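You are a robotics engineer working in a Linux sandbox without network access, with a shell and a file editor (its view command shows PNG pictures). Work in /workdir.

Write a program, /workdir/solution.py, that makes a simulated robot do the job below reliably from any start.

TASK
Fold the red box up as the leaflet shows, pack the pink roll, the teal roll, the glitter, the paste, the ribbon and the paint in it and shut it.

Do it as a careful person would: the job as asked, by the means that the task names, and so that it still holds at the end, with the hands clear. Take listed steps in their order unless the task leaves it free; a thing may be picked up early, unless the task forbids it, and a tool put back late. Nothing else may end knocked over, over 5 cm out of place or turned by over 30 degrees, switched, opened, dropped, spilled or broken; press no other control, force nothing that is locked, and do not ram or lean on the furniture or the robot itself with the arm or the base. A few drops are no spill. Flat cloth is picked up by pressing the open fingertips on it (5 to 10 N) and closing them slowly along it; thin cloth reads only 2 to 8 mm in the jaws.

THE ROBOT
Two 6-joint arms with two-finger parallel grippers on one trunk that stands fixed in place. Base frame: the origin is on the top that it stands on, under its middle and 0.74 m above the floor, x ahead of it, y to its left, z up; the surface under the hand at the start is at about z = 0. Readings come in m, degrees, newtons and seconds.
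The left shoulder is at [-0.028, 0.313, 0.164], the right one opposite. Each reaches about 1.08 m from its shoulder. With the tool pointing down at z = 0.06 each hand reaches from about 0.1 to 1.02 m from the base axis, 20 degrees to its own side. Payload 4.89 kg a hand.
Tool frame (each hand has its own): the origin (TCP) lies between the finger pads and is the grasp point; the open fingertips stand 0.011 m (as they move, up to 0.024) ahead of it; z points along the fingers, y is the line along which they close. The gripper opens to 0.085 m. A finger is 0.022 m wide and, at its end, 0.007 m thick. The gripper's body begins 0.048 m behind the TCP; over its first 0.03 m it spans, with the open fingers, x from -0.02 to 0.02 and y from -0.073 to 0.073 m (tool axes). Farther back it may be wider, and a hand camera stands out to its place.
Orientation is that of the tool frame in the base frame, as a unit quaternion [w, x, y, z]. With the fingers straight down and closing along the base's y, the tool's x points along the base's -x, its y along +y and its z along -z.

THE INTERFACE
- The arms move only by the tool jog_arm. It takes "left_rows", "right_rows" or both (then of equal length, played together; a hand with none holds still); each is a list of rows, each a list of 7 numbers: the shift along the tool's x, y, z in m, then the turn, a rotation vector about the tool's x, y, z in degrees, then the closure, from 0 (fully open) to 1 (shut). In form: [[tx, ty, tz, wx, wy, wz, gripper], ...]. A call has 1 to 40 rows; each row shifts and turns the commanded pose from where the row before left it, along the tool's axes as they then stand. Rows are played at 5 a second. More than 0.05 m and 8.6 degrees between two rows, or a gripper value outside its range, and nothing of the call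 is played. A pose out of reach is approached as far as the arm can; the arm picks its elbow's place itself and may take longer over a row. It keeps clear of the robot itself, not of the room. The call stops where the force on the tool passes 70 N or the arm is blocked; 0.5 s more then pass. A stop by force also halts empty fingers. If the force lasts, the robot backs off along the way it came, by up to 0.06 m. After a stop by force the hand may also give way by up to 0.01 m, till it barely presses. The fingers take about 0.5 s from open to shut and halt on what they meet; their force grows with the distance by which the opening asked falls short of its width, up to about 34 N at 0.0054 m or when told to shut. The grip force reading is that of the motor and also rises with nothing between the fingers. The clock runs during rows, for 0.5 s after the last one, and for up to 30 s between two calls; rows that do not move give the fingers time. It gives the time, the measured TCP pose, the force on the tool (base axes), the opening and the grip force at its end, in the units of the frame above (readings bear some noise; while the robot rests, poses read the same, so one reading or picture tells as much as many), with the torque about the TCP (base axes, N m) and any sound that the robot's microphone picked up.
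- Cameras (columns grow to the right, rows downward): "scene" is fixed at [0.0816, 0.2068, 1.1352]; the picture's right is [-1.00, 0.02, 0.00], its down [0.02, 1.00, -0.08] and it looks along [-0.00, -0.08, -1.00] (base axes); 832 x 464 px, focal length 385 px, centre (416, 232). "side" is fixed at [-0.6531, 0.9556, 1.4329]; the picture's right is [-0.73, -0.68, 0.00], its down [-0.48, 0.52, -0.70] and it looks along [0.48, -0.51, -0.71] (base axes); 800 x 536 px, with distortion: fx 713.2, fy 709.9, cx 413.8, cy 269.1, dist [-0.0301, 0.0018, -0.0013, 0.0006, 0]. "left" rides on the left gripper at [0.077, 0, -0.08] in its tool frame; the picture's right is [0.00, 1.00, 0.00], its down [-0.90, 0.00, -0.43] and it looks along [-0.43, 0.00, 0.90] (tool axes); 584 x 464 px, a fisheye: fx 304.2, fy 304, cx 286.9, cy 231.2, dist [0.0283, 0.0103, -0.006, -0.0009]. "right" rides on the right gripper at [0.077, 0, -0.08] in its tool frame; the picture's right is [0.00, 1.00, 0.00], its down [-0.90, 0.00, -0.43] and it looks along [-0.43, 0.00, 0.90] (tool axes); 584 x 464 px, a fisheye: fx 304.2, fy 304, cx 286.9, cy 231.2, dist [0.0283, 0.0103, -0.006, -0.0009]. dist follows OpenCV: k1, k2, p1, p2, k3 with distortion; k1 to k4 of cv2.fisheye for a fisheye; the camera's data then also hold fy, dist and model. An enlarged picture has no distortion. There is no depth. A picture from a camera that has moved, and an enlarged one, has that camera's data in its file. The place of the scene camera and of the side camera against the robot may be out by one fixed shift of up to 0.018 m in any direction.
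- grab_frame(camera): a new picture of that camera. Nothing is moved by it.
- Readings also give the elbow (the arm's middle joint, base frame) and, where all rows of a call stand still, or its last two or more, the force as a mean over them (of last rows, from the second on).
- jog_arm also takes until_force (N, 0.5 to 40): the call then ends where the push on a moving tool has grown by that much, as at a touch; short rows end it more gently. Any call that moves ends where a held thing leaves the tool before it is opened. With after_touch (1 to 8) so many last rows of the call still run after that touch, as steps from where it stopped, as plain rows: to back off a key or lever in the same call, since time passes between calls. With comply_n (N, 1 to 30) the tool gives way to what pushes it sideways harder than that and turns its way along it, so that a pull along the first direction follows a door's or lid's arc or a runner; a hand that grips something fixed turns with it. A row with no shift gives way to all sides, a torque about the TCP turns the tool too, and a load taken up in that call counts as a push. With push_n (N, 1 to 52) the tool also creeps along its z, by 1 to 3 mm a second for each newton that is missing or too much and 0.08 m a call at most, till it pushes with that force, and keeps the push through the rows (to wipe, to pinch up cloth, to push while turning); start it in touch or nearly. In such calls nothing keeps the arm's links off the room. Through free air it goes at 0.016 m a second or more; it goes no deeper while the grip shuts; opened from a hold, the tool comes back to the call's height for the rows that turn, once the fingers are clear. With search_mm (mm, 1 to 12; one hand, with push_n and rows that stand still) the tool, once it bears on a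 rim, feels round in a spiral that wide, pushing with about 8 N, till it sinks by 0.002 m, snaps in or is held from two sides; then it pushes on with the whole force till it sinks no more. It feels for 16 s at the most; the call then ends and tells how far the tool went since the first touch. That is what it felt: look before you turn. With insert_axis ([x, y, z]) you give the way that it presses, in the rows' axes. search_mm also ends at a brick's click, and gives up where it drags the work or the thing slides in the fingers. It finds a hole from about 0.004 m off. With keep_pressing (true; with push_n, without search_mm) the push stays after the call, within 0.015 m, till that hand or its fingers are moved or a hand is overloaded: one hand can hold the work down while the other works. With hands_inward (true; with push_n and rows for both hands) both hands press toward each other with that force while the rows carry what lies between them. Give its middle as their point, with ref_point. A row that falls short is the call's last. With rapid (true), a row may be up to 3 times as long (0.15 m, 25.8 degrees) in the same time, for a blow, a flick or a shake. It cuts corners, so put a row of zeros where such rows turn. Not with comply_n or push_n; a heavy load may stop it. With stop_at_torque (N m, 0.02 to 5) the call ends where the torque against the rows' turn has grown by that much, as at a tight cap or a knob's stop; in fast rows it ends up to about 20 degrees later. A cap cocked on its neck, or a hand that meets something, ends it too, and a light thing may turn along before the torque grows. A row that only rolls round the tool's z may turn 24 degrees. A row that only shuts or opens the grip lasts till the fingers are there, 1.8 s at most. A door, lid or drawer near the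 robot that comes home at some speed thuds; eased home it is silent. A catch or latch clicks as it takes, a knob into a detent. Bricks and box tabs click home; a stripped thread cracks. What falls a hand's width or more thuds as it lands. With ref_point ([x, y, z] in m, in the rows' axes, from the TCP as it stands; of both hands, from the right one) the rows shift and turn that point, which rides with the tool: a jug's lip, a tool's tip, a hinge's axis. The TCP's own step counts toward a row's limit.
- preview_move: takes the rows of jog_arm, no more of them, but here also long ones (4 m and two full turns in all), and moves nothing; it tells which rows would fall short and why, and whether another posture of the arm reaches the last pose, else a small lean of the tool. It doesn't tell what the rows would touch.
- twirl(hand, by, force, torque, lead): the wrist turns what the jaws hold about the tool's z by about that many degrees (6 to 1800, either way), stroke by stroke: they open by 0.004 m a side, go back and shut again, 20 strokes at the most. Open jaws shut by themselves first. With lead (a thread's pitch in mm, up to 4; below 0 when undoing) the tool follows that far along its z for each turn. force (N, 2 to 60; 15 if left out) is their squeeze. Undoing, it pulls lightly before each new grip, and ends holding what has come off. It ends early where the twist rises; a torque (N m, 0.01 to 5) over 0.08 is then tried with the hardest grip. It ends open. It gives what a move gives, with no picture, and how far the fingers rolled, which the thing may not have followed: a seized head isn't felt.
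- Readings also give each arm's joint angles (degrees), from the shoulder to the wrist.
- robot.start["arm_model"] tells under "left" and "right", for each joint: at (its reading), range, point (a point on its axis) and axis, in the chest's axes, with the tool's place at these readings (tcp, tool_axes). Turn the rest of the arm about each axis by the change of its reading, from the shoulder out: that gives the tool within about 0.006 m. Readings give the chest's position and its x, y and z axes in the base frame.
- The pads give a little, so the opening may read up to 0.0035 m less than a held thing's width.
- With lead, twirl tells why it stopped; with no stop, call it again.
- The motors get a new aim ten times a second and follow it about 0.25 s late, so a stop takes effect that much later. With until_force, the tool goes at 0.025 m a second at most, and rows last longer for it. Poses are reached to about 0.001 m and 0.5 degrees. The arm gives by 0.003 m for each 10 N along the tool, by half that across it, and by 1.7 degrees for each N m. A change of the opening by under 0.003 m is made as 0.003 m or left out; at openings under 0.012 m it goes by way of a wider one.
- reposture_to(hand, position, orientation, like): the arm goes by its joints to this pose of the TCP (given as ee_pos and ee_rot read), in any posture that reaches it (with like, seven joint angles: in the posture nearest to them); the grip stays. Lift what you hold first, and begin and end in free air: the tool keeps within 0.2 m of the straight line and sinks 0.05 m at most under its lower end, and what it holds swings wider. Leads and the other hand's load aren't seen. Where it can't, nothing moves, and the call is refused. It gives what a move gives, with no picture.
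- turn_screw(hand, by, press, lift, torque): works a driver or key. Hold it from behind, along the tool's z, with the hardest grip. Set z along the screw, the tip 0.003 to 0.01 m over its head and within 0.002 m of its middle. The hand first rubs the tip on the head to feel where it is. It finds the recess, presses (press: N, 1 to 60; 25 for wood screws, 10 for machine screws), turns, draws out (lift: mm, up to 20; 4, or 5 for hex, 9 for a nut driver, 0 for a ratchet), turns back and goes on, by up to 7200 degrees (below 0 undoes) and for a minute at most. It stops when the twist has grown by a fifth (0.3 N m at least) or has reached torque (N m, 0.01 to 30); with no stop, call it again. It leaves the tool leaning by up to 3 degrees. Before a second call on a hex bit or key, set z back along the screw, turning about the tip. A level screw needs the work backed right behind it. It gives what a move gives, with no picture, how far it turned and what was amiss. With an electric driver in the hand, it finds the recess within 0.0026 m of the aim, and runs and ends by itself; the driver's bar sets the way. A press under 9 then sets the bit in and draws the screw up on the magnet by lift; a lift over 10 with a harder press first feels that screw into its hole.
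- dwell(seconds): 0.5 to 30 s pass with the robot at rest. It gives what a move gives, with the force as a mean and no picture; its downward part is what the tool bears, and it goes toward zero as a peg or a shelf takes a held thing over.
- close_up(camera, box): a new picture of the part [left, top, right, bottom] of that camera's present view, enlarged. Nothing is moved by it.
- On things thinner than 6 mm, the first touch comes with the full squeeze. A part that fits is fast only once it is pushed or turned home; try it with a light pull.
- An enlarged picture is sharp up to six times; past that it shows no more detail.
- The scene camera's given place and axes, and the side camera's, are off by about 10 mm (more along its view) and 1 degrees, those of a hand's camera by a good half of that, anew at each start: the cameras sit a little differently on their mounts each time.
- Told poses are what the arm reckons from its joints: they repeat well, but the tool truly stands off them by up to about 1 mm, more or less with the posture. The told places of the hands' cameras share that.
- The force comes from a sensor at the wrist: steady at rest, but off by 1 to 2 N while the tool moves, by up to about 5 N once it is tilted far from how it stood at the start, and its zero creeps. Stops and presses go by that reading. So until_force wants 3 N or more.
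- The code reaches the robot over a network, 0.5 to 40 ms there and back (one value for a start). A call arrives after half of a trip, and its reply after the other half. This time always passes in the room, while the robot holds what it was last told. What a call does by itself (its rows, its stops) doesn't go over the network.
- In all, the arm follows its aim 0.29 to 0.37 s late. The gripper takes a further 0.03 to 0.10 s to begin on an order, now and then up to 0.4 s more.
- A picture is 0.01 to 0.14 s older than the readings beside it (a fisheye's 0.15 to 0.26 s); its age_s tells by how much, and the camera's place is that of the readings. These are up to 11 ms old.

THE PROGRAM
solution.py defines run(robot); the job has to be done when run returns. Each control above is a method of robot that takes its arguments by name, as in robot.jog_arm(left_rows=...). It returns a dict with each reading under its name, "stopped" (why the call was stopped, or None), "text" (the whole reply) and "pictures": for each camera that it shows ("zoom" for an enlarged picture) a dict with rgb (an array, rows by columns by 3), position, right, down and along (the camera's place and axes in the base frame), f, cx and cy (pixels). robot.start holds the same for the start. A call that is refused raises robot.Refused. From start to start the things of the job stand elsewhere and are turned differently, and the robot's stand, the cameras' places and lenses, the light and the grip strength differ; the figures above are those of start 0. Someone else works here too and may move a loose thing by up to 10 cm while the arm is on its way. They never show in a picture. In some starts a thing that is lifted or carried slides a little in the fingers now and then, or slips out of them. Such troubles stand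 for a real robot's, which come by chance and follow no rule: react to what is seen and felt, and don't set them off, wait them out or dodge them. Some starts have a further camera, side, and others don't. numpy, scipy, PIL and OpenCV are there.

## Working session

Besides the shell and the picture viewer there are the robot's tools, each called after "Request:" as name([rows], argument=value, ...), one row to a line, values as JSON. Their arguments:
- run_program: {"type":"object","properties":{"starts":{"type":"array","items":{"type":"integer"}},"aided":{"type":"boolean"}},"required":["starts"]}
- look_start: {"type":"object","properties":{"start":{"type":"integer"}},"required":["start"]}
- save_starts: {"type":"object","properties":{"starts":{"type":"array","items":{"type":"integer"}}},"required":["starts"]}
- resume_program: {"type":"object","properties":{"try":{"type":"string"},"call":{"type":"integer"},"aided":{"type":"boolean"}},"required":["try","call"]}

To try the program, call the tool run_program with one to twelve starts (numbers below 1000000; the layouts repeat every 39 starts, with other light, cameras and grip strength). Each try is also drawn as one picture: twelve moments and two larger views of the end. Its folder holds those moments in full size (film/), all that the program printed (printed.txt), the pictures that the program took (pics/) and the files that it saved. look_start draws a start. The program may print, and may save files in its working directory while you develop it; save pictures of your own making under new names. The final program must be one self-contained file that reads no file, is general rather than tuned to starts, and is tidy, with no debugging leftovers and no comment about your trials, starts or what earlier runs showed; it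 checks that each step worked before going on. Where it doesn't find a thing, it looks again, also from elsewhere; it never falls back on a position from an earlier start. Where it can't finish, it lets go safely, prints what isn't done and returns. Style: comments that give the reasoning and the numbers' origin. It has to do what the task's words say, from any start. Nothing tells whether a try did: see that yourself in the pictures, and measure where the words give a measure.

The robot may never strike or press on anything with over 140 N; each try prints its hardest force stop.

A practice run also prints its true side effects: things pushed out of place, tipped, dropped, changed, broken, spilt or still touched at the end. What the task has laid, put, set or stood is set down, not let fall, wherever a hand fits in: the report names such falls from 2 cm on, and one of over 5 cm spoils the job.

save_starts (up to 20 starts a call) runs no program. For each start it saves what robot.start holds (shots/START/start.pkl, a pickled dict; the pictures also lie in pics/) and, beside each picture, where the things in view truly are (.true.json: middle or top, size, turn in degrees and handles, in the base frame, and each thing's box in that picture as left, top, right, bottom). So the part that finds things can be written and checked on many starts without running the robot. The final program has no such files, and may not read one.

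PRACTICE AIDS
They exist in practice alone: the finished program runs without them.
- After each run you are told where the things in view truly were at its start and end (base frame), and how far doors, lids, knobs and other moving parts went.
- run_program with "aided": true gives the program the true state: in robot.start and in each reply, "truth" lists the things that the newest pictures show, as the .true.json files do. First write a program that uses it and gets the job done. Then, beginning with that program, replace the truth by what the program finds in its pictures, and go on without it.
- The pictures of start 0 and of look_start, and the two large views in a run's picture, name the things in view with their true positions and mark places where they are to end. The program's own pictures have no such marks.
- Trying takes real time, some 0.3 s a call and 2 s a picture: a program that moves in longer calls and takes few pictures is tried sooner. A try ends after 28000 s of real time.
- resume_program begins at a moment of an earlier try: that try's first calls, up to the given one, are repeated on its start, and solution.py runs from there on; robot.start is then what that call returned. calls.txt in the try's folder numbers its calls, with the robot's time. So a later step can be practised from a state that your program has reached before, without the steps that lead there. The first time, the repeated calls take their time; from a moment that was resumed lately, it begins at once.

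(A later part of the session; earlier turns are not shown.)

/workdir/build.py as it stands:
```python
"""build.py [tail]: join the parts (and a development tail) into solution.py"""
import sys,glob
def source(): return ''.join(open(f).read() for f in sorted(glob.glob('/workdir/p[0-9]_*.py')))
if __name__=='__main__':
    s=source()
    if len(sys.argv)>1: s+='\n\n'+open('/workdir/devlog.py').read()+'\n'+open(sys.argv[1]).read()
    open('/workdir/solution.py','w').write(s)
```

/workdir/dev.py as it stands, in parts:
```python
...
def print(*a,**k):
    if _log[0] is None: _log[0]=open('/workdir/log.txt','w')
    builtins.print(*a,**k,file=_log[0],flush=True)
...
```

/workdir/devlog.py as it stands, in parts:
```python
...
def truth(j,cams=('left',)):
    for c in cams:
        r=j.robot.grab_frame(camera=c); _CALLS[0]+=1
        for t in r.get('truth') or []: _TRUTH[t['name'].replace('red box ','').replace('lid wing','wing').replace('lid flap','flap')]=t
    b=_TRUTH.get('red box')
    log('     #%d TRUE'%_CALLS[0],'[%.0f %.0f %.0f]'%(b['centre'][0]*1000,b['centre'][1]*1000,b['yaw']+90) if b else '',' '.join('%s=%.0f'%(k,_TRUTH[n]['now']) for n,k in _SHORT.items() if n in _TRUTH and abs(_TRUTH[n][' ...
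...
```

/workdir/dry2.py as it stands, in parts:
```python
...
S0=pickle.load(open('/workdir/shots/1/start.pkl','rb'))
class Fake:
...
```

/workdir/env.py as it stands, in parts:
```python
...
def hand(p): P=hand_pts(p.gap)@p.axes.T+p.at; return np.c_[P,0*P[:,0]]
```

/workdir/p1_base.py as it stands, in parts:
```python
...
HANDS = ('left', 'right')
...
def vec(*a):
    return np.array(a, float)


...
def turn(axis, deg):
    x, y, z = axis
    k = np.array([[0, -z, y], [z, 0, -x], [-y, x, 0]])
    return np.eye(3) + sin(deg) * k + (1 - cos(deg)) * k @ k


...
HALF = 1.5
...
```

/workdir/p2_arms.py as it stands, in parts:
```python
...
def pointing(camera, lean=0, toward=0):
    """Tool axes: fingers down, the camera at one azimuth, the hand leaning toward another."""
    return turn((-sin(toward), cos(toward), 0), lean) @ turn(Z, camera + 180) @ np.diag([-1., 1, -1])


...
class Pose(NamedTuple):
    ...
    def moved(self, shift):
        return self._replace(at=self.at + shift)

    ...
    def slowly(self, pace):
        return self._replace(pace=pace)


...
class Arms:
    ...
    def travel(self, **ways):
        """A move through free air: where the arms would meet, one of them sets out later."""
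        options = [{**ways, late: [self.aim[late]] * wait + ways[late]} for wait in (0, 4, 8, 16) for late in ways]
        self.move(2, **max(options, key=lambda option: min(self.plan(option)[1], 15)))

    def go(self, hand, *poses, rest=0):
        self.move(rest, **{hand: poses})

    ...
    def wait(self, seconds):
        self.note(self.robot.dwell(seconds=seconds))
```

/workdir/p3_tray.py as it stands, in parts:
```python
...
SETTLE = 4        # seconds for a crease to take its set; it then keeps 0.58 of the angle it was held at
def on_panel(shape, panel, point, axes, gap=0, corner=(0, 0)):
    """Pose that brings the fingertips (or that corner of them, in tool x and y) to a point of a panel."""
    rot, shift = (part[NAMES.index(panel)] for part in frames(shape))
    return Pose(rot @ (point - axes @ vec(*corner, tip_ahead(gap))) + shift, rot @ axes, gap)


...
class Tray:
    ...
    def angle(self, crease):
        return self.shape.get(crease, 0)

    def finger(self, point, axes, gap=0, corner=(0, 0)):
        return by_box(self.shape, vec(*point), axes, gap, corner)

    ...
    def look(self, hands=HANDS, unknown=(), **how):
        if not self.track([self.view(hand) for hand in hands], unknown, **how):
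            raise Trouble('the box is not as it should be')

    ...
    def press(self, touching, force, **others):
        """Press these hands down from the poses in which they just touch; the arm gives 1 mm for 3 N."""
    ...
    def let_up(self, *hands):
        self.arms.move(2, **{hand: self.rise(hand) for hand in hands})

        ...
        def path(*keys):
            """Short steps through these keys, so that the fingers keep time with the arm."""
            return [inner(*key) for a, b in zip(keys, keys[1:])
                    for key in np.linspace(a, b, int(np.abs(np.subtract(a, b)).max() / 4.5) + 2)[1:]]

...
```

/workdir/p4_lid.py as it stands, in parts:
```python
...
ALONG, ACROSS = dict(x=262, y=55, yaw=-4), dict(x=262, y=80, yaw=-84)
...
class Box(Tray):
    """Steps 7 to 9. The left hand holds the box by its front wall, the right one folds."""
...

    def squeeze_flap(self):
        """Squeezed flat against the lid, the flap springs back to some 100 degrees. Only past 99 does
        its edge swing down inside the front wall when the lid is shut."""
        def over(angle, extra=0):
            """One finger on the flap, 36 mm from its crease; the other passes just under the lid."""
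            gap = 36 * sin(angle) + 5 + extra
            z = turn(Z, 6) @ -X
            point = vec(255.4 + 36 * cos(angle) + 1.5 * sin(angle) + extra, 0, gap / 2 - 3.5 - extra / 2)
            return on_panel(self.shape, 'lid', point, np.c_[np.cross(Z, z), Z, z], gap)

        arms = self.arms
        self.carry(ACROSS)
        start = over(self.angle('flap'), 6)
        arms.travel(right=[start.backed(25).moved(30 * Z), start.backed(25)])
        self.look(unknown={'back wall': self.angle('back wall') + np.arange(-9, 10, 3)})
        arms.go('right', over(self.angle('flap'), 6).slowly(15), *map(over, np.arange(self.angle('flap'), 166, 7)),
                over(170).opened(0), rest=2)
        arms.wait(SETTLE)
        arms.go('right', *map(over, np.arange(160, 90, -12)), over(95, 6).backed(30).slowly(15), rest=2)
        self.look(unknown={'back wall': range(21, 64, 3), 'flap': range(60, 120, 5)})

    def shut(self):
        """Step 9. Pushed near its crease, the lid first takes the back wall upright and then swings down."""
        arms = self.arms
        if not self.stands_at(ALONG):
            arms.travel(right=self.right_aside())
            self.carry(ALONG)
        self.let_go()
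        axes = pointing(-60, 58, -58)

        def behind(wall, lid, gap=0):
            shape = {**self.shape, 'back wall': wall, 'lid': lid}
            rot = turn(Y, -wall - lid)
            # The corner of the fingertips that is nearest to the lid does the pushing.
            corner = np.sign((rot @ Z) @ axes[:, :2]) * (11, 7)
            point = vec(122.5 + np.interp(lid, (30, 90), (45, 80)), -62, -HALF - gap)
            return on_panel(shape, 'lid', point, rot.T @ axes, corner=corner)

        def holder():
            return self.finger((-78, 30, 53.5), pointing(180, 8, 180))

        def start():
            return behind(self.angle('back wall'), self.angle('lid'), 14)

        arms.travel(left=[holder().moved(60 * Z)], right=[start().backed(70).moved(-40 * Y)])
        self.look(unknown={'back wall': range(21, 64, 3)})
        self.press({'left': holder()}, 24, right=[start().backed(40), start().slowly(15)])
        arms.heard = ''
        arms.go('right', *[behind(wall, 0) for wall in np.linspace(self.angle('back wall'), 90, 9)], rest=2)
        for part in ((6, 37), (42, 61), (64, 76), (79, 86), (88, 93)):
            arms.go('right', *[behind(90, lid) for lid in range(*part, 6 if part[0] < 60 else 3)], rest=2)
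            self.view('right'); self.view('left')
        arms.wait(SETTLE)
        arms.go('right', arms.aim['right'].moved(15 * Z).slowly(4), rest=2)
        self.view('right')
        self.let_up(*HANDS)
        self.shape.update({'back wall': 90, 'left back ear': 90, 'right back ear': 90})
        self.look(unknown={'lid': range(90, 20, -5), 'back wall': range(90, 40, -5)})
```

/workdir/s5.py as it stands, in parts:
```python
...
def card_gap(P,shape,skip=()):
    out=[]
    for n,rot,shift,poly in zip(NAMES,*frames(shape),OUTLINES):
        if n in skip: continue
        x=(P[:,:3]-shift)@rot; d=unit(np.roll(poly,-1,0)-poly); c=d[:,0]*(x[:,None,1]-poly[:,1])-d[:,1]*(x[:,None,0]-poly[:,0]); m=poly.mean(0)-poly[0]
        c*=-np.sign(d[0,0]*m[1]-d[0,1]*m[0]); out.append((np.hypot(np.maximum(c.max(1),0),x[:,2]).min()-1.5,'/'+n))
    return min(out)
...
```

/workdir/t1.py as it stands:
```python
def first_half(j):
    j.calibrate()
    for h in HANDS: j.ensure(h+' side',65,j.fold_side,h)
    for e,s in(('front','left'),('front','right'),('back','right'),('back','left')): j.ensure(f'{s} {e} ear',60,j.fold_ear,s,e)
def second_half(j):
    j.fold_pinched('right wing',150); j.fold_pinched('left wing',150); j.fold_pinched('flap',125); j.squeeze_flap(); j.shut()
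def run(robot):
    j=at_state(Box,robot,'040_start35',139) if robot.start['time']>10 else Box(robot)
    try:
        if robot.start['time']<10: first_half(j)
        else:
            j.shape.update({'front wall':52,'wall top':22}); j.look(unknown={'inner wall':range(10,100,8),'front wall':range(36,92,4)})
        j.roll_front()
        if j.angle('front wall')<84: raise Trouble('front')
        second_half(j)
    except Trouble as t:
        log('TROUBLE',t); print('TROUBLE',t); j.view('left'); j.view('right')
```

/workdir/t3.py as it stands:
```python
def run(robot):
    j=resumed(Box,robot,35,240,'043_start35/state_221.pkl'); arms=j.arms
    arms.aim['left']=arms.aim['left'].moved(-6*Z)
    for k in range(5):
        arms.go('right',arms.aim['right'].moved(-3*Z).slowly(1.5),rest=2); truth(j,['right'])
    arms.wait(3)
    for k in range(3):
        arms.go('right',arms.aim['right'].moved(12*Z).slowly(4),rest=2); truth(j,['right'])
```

```bash
cd /workdir
python3 - <<'EOF'
s=open('p4_lid.py').read()
i=s.index("    def squeeze_flap(self):")
s=s[:i]+'''    def shut(self):
        """Step 9. One fingertip on the outside of the flap leads the back wall up and the lid over, then
        bends the flap in past the front wall. Its spring against that wall is what keeps the lid shut."""
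        arms = self.arms

        def on_flap(wall, lid, flap, gap=0):
            slope = wall + lid + flap
            axes = turn(Y, np.interp(slope, (100, 260), (8, -14))) @ pointing(-90, 12, -90)
            rot = turn(Y, -slope)
            # The fingertips, 14 thick, roll over from one edge to the other on the way.
            edge = 7 * np.sign((rot @ Z) @ axes[:, 1])
            point = vec(255.4 + 33 + edge * np.sign((rot @ X) @ axes[:, 1]) * np.sign(-(rot @ Z) @ axes[:, 2] + 1e-9) ** 2, -30, -HALF - gap)
            shape = {**self.shape, 'back wall': wall, 'lid': lid, 'flap': flap}
            return on_panel(shape, 'flap', point, rot.T @ axes, corner=(11, edge))

        def now():
            return [self.angle(crease) for crease in ('back wall', 'lid', 'flap')]

        def holder():
            return self.finger((-66, 58, 55), pointing(180, 20, 135), corner=(-11, 0))

        arms.travel(left=[holder().moved(60 * Z)], right=[on_flap(*now(), 15).moved(50 * Z)])
        self.look(unknown={'back wall': range(21, 64, 3)})
        self.press({'left': holder()}, 28, right=[on_flap(*now(), 15).slowly(20)])
        keys = [now(), (87, 12, 66), (87, 45, 74), (85, 58, 90), (85, 68, 99), (85, 76, 99)]
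        for a, b in zip(keys, keys[1:]):
            arms.go('right', *[on_flap(*key) for key in np.linspace(a, b, int(np.abs(np.subtract(a, b)).max() / 3.5) + 2)], rest=1)
            truth(self, HANDS)
        off = arms.aim['right'].moved(turn(Z, self.shape['yaw']) @ (-10 * X)).slowly(4)
        top = self.finger((-40, -30, 55.5), pointing(-90, 12, -90), corner=(11, 0))
        arms.go('right', off, off.moved(45 * Z).slowly(15), top.moved(45 * Z).slowly(15), rest=1)
        truth(self, HANDS)
        arms.go('right', top.moved(5 * Z).slowly(4))
        self.press({'right': top}, 14)
        truth(self, HANDS)
        arms.wait(SETTLE)
        self.let_up(*HANDS)
        truth(self, HANDS)
        arms.wait(10)
        self.shape.update({'back wall': 87, 'flap': 85, 'left back ear': 90, 'right back ear': 90})
        self.look(unknown={'lid': range(93, 20, -4)})
'''
s=s.replace("edge * np.sign((rot @ X) @ axes[:, 1]) * np.sign(-(rot @ Z) @ axes[:, 2] + 1e-9) ** 2","7 * np.sign(180 - slope - np.interp(slope, (100, 260), (-8, 14)) * 0)")
open('p4_lid.py','w').write(s)
EOF
cat s5.py | head -60; cat env.py | head -70
```

```text
from dry2 import *
import sys
def card_gap(P,shape,skip=()):
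    out=[]
    for n,rot,shift,poly in zip(NAMES,*frames(shape),OUTLINES):
        if n in skip: continue
        x=(P[:,:3]-shift)@rot; d=unit(np.roll(poly,-1,0)-poly); c=d[:,0]*(x[:,None,1]-poly[:,1])-d[:,1]*(x[:,None,0]-poly[:,0]); m=poly.mean(0)-poly[0]
        c*=-np.sign(d[0,0]*m[1]-d[0,1]*m[0]); out.append((np.hypot(np.maximum(c.max(1),0),x[:,2]).min()-1.5,'/'+n))
    return min(out)
def pinch(shape,panel,at,along,gamma,side):
    z=-(cos(gamma)*vec(*along,0)+sin(gamma)*vec(*PANELS[panel][2],0)); y=side*Z
    return on_panel(shape,panel,vec(*at,0),np.c_[np.cross(y,z),y,z],3)
def hold(shape,v=0,cam=90,lean=0,tow=90): return by_box(shape,vec(-68.3,v,18),pointing(cam,lean,tow),9)
T={**LOCKED,'left back ear':80,'right back ear':80}
def flat_gap(s):
    c=card(s); return min((env.leaf(c).min(),'card leaf'),(env.board(c).min(),'card board'),(between(c,POST),'card post'))
OFF=[16]
def score(items,floor_):
    w=(99,'')
    for tag,s,row,skip in items:
        tag=str(tag)
        g=gaps(row); w=min(w,(round(g[0]),g[1],tag))
        if w[0]<floor_: return w
        if skip is not None: g=card_gap(env.hand(row['right']),s,skip); w=min(w,(round(g[0]+OFF[0]),g[1],tag))
        g=flat_gap(s); w=min(w,(round(g[0]+3),g[1],tag))
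        if w[0]<floor_: return w
    return w
def wing_items(b,s,gam,side,u,B1,pitch,H):
    n=('left' if s>0 else 'right')+' wing'; base={**T,**b}
    if s>0: base['right wing']=88
    P=lambda sh:pinch(sh,n,(u,s*110),(1,0),gam,side)
    first={**base,'pitch':pitch} if s<0 else {**base,'back wall':37}
    yield 'near',first,{'left':H(first),'right':P(first).opened(30).backed(50)},None
    for a in(150,0,75,115,40):
        sh={**base,'back wall':B1,n:a}; yield a,sh,{'left':H(sh),'right':P(sh)},(n,'lid')
    yield 'pinch',first,{'left':H(first),'right':P(first).opened(30)},None
    sh={**base,'back wall':B1,n:88}; yield 'away',sh,{'left':H(sh),'right':P(sh).opened(14).backed(45)},None
    if s<0:
        for B in(90,pitch+2): sh={**base,'back wall':B}; yield 'B%d'%B,sh,{'left':H(sh),'right':P(sh)},None
if __name__=='__main__':
    rng=np.random.default_rng(1); res=[]; s=int(sys.argv[1]); import time; t=time.time()
    while time.time()-t<120:
        b=dict(x=rng.integers(200,300),y=rng.integers(20,100),yaw=rng.integers(-40,10) if s<0 else rng.integers(-100,-20)); a=(rng.integers(28,56),rng.choice([1,-1]),228,rng.integers(40,85),rng.integers(20,32))
        w=score(wing_items(b,s,*a,hold),8)
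        if w[0]>=8: res.append((w,*map(int,(*b.values(),*a))))
    print(s,len(res))
    for x in sorted(res,key=lambda x:-x[0][0])[:16]: print(x)
"""development only: leaflet and board of every layout, fine hand model"""
import numpy as np,json,glob
PX=[((131,169),(121,52)),((296,184),(307,68)),((496,146),(482,25)),((677,160),(673,43)),((869,140),(858,22)),((1059,197),(1067,78)),((1256,178),(1249,59)),((1436,173),(1450,53)),((1627,136),(1616,22)),((1841,110),(1803,0)),((116,381),(128,262)),((296,413),(297,293)),((488,410),(488,289)),((673,415),(690,297)),((856,380),(864,259)),((1086,342),(1054,230)),((1237,380),(1234,262)),((1448,370),(1430,254)),((1625,349),(1593,231)),((1799,426),(1823,309)),((97,644),(125,528)),((307,599),(295,482)),((490,582),(478,461)),((691,626),(699,509)),((875,596),(874,479)),((1052,615),(1054,493)),((1245,620),(1246,500)),((1435,620),(1433,501)),((1607,617),(1604,498)),((1798,615),(1801,490)),((121,835),(102,719)),((297,881),(316,764)),((481,875),(513,758)),((674,862),(672,741)),((872,844),(862,722)),((1046,888),(1081,771)),((1241,852),(1260,735)),((1425,847),(1427,726)),((1615,846),(1629,726))]
LEAF=[];BOARD=[];BOX=[];GOODS=[]
for s,(a,b) in enumerate(PX):
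    f=lambda p:np.array([600-(p[1]-225*(s//10))*1.6,420-(p[0]-188*(s%10))*1.6]); a,b=f(a),f(b); d=(b-a)/np.linalg.norm(b-a); LEAF.append((*a,*d))
    T={}
    for fn in glob.glob(f'/workdir/shots/{s}/pics/*.true.json'):
        for t in json.load(open(fn))['things']: T[t['name'] if t['name']!='roll' else 'roll%d'%(t['centre'][1]<-0.18)]=t
    g=T.get('board of kit goods')
    if g: BOARD.append((g['centre'][0]*1000,g['centre'][1]*1000,g['yaw']+90))
    else:
        n,o=next((n,o) for n,o in(('ribbon',(72,38)),('glitter',(0,38)),('paint',(72,-38))) if n in T); y=np.radians(T[n]['yaw']+90); c=np.array(T[n]['centre'][:2])*1000-np.array([[np.cos(y),-np.sin(y)],[np.sin(y),np.cos(y)]])@o; BOARD.append((*c,np.degrees(y)))
    g=T['red box']; BOX.append((g['centre'][0]*1000,g['centre'][1]*1000,g['yaw']+90))
LEAF,BOARD,BOX=map(np.array,(LEAF,BOARD,BOX))
def leaf(P,which=slice(None)):
    """P: rows x,y,z,radius -> least gap for each layout"""
    L=LEAF[which]; d=P[None,:,:2]-L[:,None,:2]; a=d[...,0]*L[:,None,2]+d[...,1]*L[:,None,3]; b=-d[...,0]*L[:,None,3]+d[...,1]*L[:,None,2]; z=P[None,:,2]
    face=np.max([0.40*z-0.917*a,z-270+0*a,a-192,0*a],0)
    return (np.hypot(face,np.maximum(np.maximum(-b,b-400),0))-P[None,:,3]).min(1)
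def board(P,which=slice(None),top=8):
    B=BOARD[which]; d=P[None,:,:2]-B[:,None,:2]; c,s=np.cos(np.radians(B[:,None,2])),np.sin(np.radians(B[:,None,2])); a=d[...,0]*c+d[...,1]*s; b=-d[...,0]*s+d[...,1]*c
    e=lambda A,Bb,h:np.sqrt(np.maximum(abs(a)-A,0)**2+np.maximum(abs(b)-Bb,0)**2+np.maximum(P[None,:,2]-h,0)**2)
    return (np.minimum(e(110,75,8),e(93,60,27))-P[None,:,3]).min(1)
def tipz(w): return 23.9-57.15+np.sqrt(57.15**2-(w/2-5)**2)
def hand_pts(w):
    t=tipz(w); P=[]
    for s in(1,-1):
        for back,hx,y in((0,11,7),(7,13,8),(20,13,15),(35,13,22),(51,13,31),(70,19,46),(88,19,61)):
            yy=w/2+y if back<=51 else y+(w/2)*(0.28 if back==88 else 0.6)
            P+=[(x,s*q,t-back) for x in(-hx,0,hx) for q in((w/2,yy) if back<51 else (yy/2,yy))]
    P+=[(x,y,-48) for x in(-20,0,20) for y in(-20,0,20)]
    P+=[(42*np.cos(a),42*np.sin(a),z) for a in np.radians(range(0,360,30)) for z in(-80,-105,-130,-160)]
    P+=[(x,y,z) for x in(55,75,97) for y in(-20,20) for z in(-68,-105)]
    return np.array(P,float)
def hand(p): P=hand_pts(p.gap)@p.axes.T+p.at; return np.c_[P,0*P[:,0]]
```

```bash
cd /workdir; python3 - <<'EOF'
s=open('p4_lid.py').read()
i=s.index("            slope = wall + lid + flap"); k=s.index("        def now():")
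s=s[:i]+'''            slope = wall + lid + flap
            lean = np.interp(slope, (100, 260), (8, -14))
            axes = turn(Y, slope + lean) @ pointing(-90, 12, -90)
            # The fingertips, 14 thick, roll over from one edge to the other on the way.
            edge = 7 if slope + lean < 180 else -7
            shape = {**self.shape, 'back wall': wall, 'lid': lid, 'flap': flap}
            return on_panel(shape, 'flap', vec(288.4 + edge, -30, -HALF - gap), axes, corner=(11, edge))

'''+s[k:]
open('p4_lid.py','w').write(s)
EOF
cat > /tmp/c.py <<'EOF'
import sys,os; sys.path.insert(0,'/workdir'); os.chdir('/workdir')
from dry3 import *
import dry2,s5
g=Box.shut.__globals__; g['truth']=lambda *a:None
r=Fake(S0); j=J[0]=Box(r); j.shape=dict(T,**ALONG); j.shape.update({'back wall':36,'lid':3,'flap':58,'left wing':84,'right wing':84})
j.arms.aim={'left':j.finger((-67.5,5,120),pointing(90)),'right':Pose(vec(450,-260,150),pointing(-40))}
Arms.wait=lambda s,t:None
j.shut()
def on_flap(wall, lid, flap, gap=0):
            slope = wall + lid + flap
            lean = np.interp(slope, (100, 260), (8, -14))
            axes = turn(Y, slope + lean) @ pointing(-90, 12, -90)
            edge = 7 if slope + lean < 180 else -7
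            shape = {**j.shape, 'back wall': wall, 'lid': lid, 'flap': flap}
            return on_panel(shape, 'flap', vec(288.4 + edge, -30, -HALF - gap), axes, corner=(11, edge)),shape
L=j.finger((-66, 58, 55), pointing(180, 20, 135), corner=(-11, 0))
for k in [(36,3,58),(60,7,62),(87, 12, 66),(87,25,70), (87, 45, 74),(86,52,82), (85, 58, 90), (85, 68, 99), (85, 76, 99)]:
    p,sh=on_flap(*k); print(k,((p.at+23.7*p.axes[:,2]-vec(262,55,0))@turn(Z,-4)).round(),card_gap(env.hand(p),sh,('flap',)),card_gap(env.hand(p),sh),card_gap(env.hand(L),sh,('wall top','front wall','inner wall')),round(np.linalg.norm(env.hand(p)[:,None,:3]-env.hand(L)[:,:3],axis=2).min()))
EOF
python3 /tmp/c.py
```

```text
shut                   937 rows 14 guard -43 | -43 r shelf  @7 | l 56/front wall@13 r 31/flap@6
shut                   939 rows  7 guard -39 | -39 r shelf  @0 | r 15/flap@2 l -1/wall top@6
shut                   942 rows 15 guard  -6 |  -6 r shelf  @0 | r 0/flap@0
shut                   942 rows 11 guard   4 |   4 l joint  @0 | r 85/inner wall@10
shut                   942 rows  6 guard   4 |   4 l joint  @0 | r 55/inner wall@5
shut                   942 rows  4 guard   4 |   4 l joint  @0 | r 30/inner wall@3
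shut                   942 rows  4 guard   4 |   4 l joint  @0 | r 12/wall top@3
shut                   946 rows  9 guard   4 |   4 l joint  @0 | r 12/wall top@0
shut                   948 rows 10 guard   4 |   4 l joint  @0 | r 18/wall top@9
shut                   949 rows  5 guard   4 |   4 l joint  @0 | r 16/wall top@4
shut                   952 rows  3 guard   7 |   7 l joint  @0 | l 4/inner wall@0 r 18/wall top@0
(36, 3, 58) [220. -19. 156.] (np.float64(37.57167486933025), '/lid') (np.float64(3.375077994860476e-14), '/flap') (np.float64(1.9201358698298305), '/left front ear') 269
(60, 7, 62) [132. -19. 202.] (np.float64(31.133476019094893), '/lid') (np.float64(6.550315845288424e-14), '/flap') (np.float64(1.9201358698298305), '/left front ear') 201
(87, 12, 66) [ 22. -19. 198.] (np.float64(25.570897815898952), '/lid') (np.float64(3.68594044175552e-14), '/flap') (np.float64(1.9201358698298305), '/left front ear') 111
(87, 25, 70) [ -9. -19. 178.] (np.float64(24.566488902507608), '/lid') (np.float64(-1.84297022087776e-14), '/flap') (np.float64(1.9201358698298305), '/left front ear') 76
(87, 45, 74) [-46. -19. 143.] (np.float64(19.275128983229482), '/lid') (np.float64(-1.865174681370263e-14), '/flap') (np.float64(1.9201358698298305), '/left front ear') 37
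(86, 52, 82) [-52. -19. 127.] (np.float64(14.943084800648261), '/lid') (np.float64(1.5543122344752192e-15), '/flap') (np.float64(1.9201358698298305), '/left front ear') 34
(85, 58, 90) [-54. -19. 113.] (np.float64(10.899846347674066), '/lid') (np.float64(-6.816769371198461e-14), '/flap') (np.float64(1.9201358698298305), '/left front ear') 35
(85, 68, 99) [-59. -19.  89.] (np.float64(5.146431565305332), '/lid') (np.float64(-1.509903313490213e-14), '/flap') (np.float64(1.9201358698298305), '/left front ear') 35
(85, 76, 99) [-63. -19.  71.] (np.float64(2.651656726509474), '/lid') (np.float64(-8.659739592076221e-15), '/flap') (np.float64(1.9201358698298305), '/left front ear') 32
```

```bash
cd /workdir && ls && wc -l p*.py devlog.py t1.py t3.py build.py
```

```text
__pycache__
at.sh
build.py
cam.py
chk.py
dev.py
devlog.py
dry.py
dry2.py
dry3.py
env.py
geo.py
half2.py
kin.py
lg.sh
lib.py
log.txt
map.py
mont.py
mount1.pkl
obst.py
old_sol_030.py
p1_base.py
p2_arms.py
p3_tray.py
p4_lid.py
pics
runs
s1.py
s2.py
s3.py
s4.py
s4b.py
s5.py
s6.py
shots
solution.py
start0
steps.py
summ.py
t1.py
t2.py
t3.py
t_geo.py
t_vis.py
te.py
tl.py
ts.py
tv.py
vis.py
wp.py
  284 p1_base.py
  176 p2_arms.py
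  365 p3_tray.py
  131 p4_lid.py
   72 devlog.py
   17 t1.py
    8 t3.py
    7 build.py
 1060 total
```

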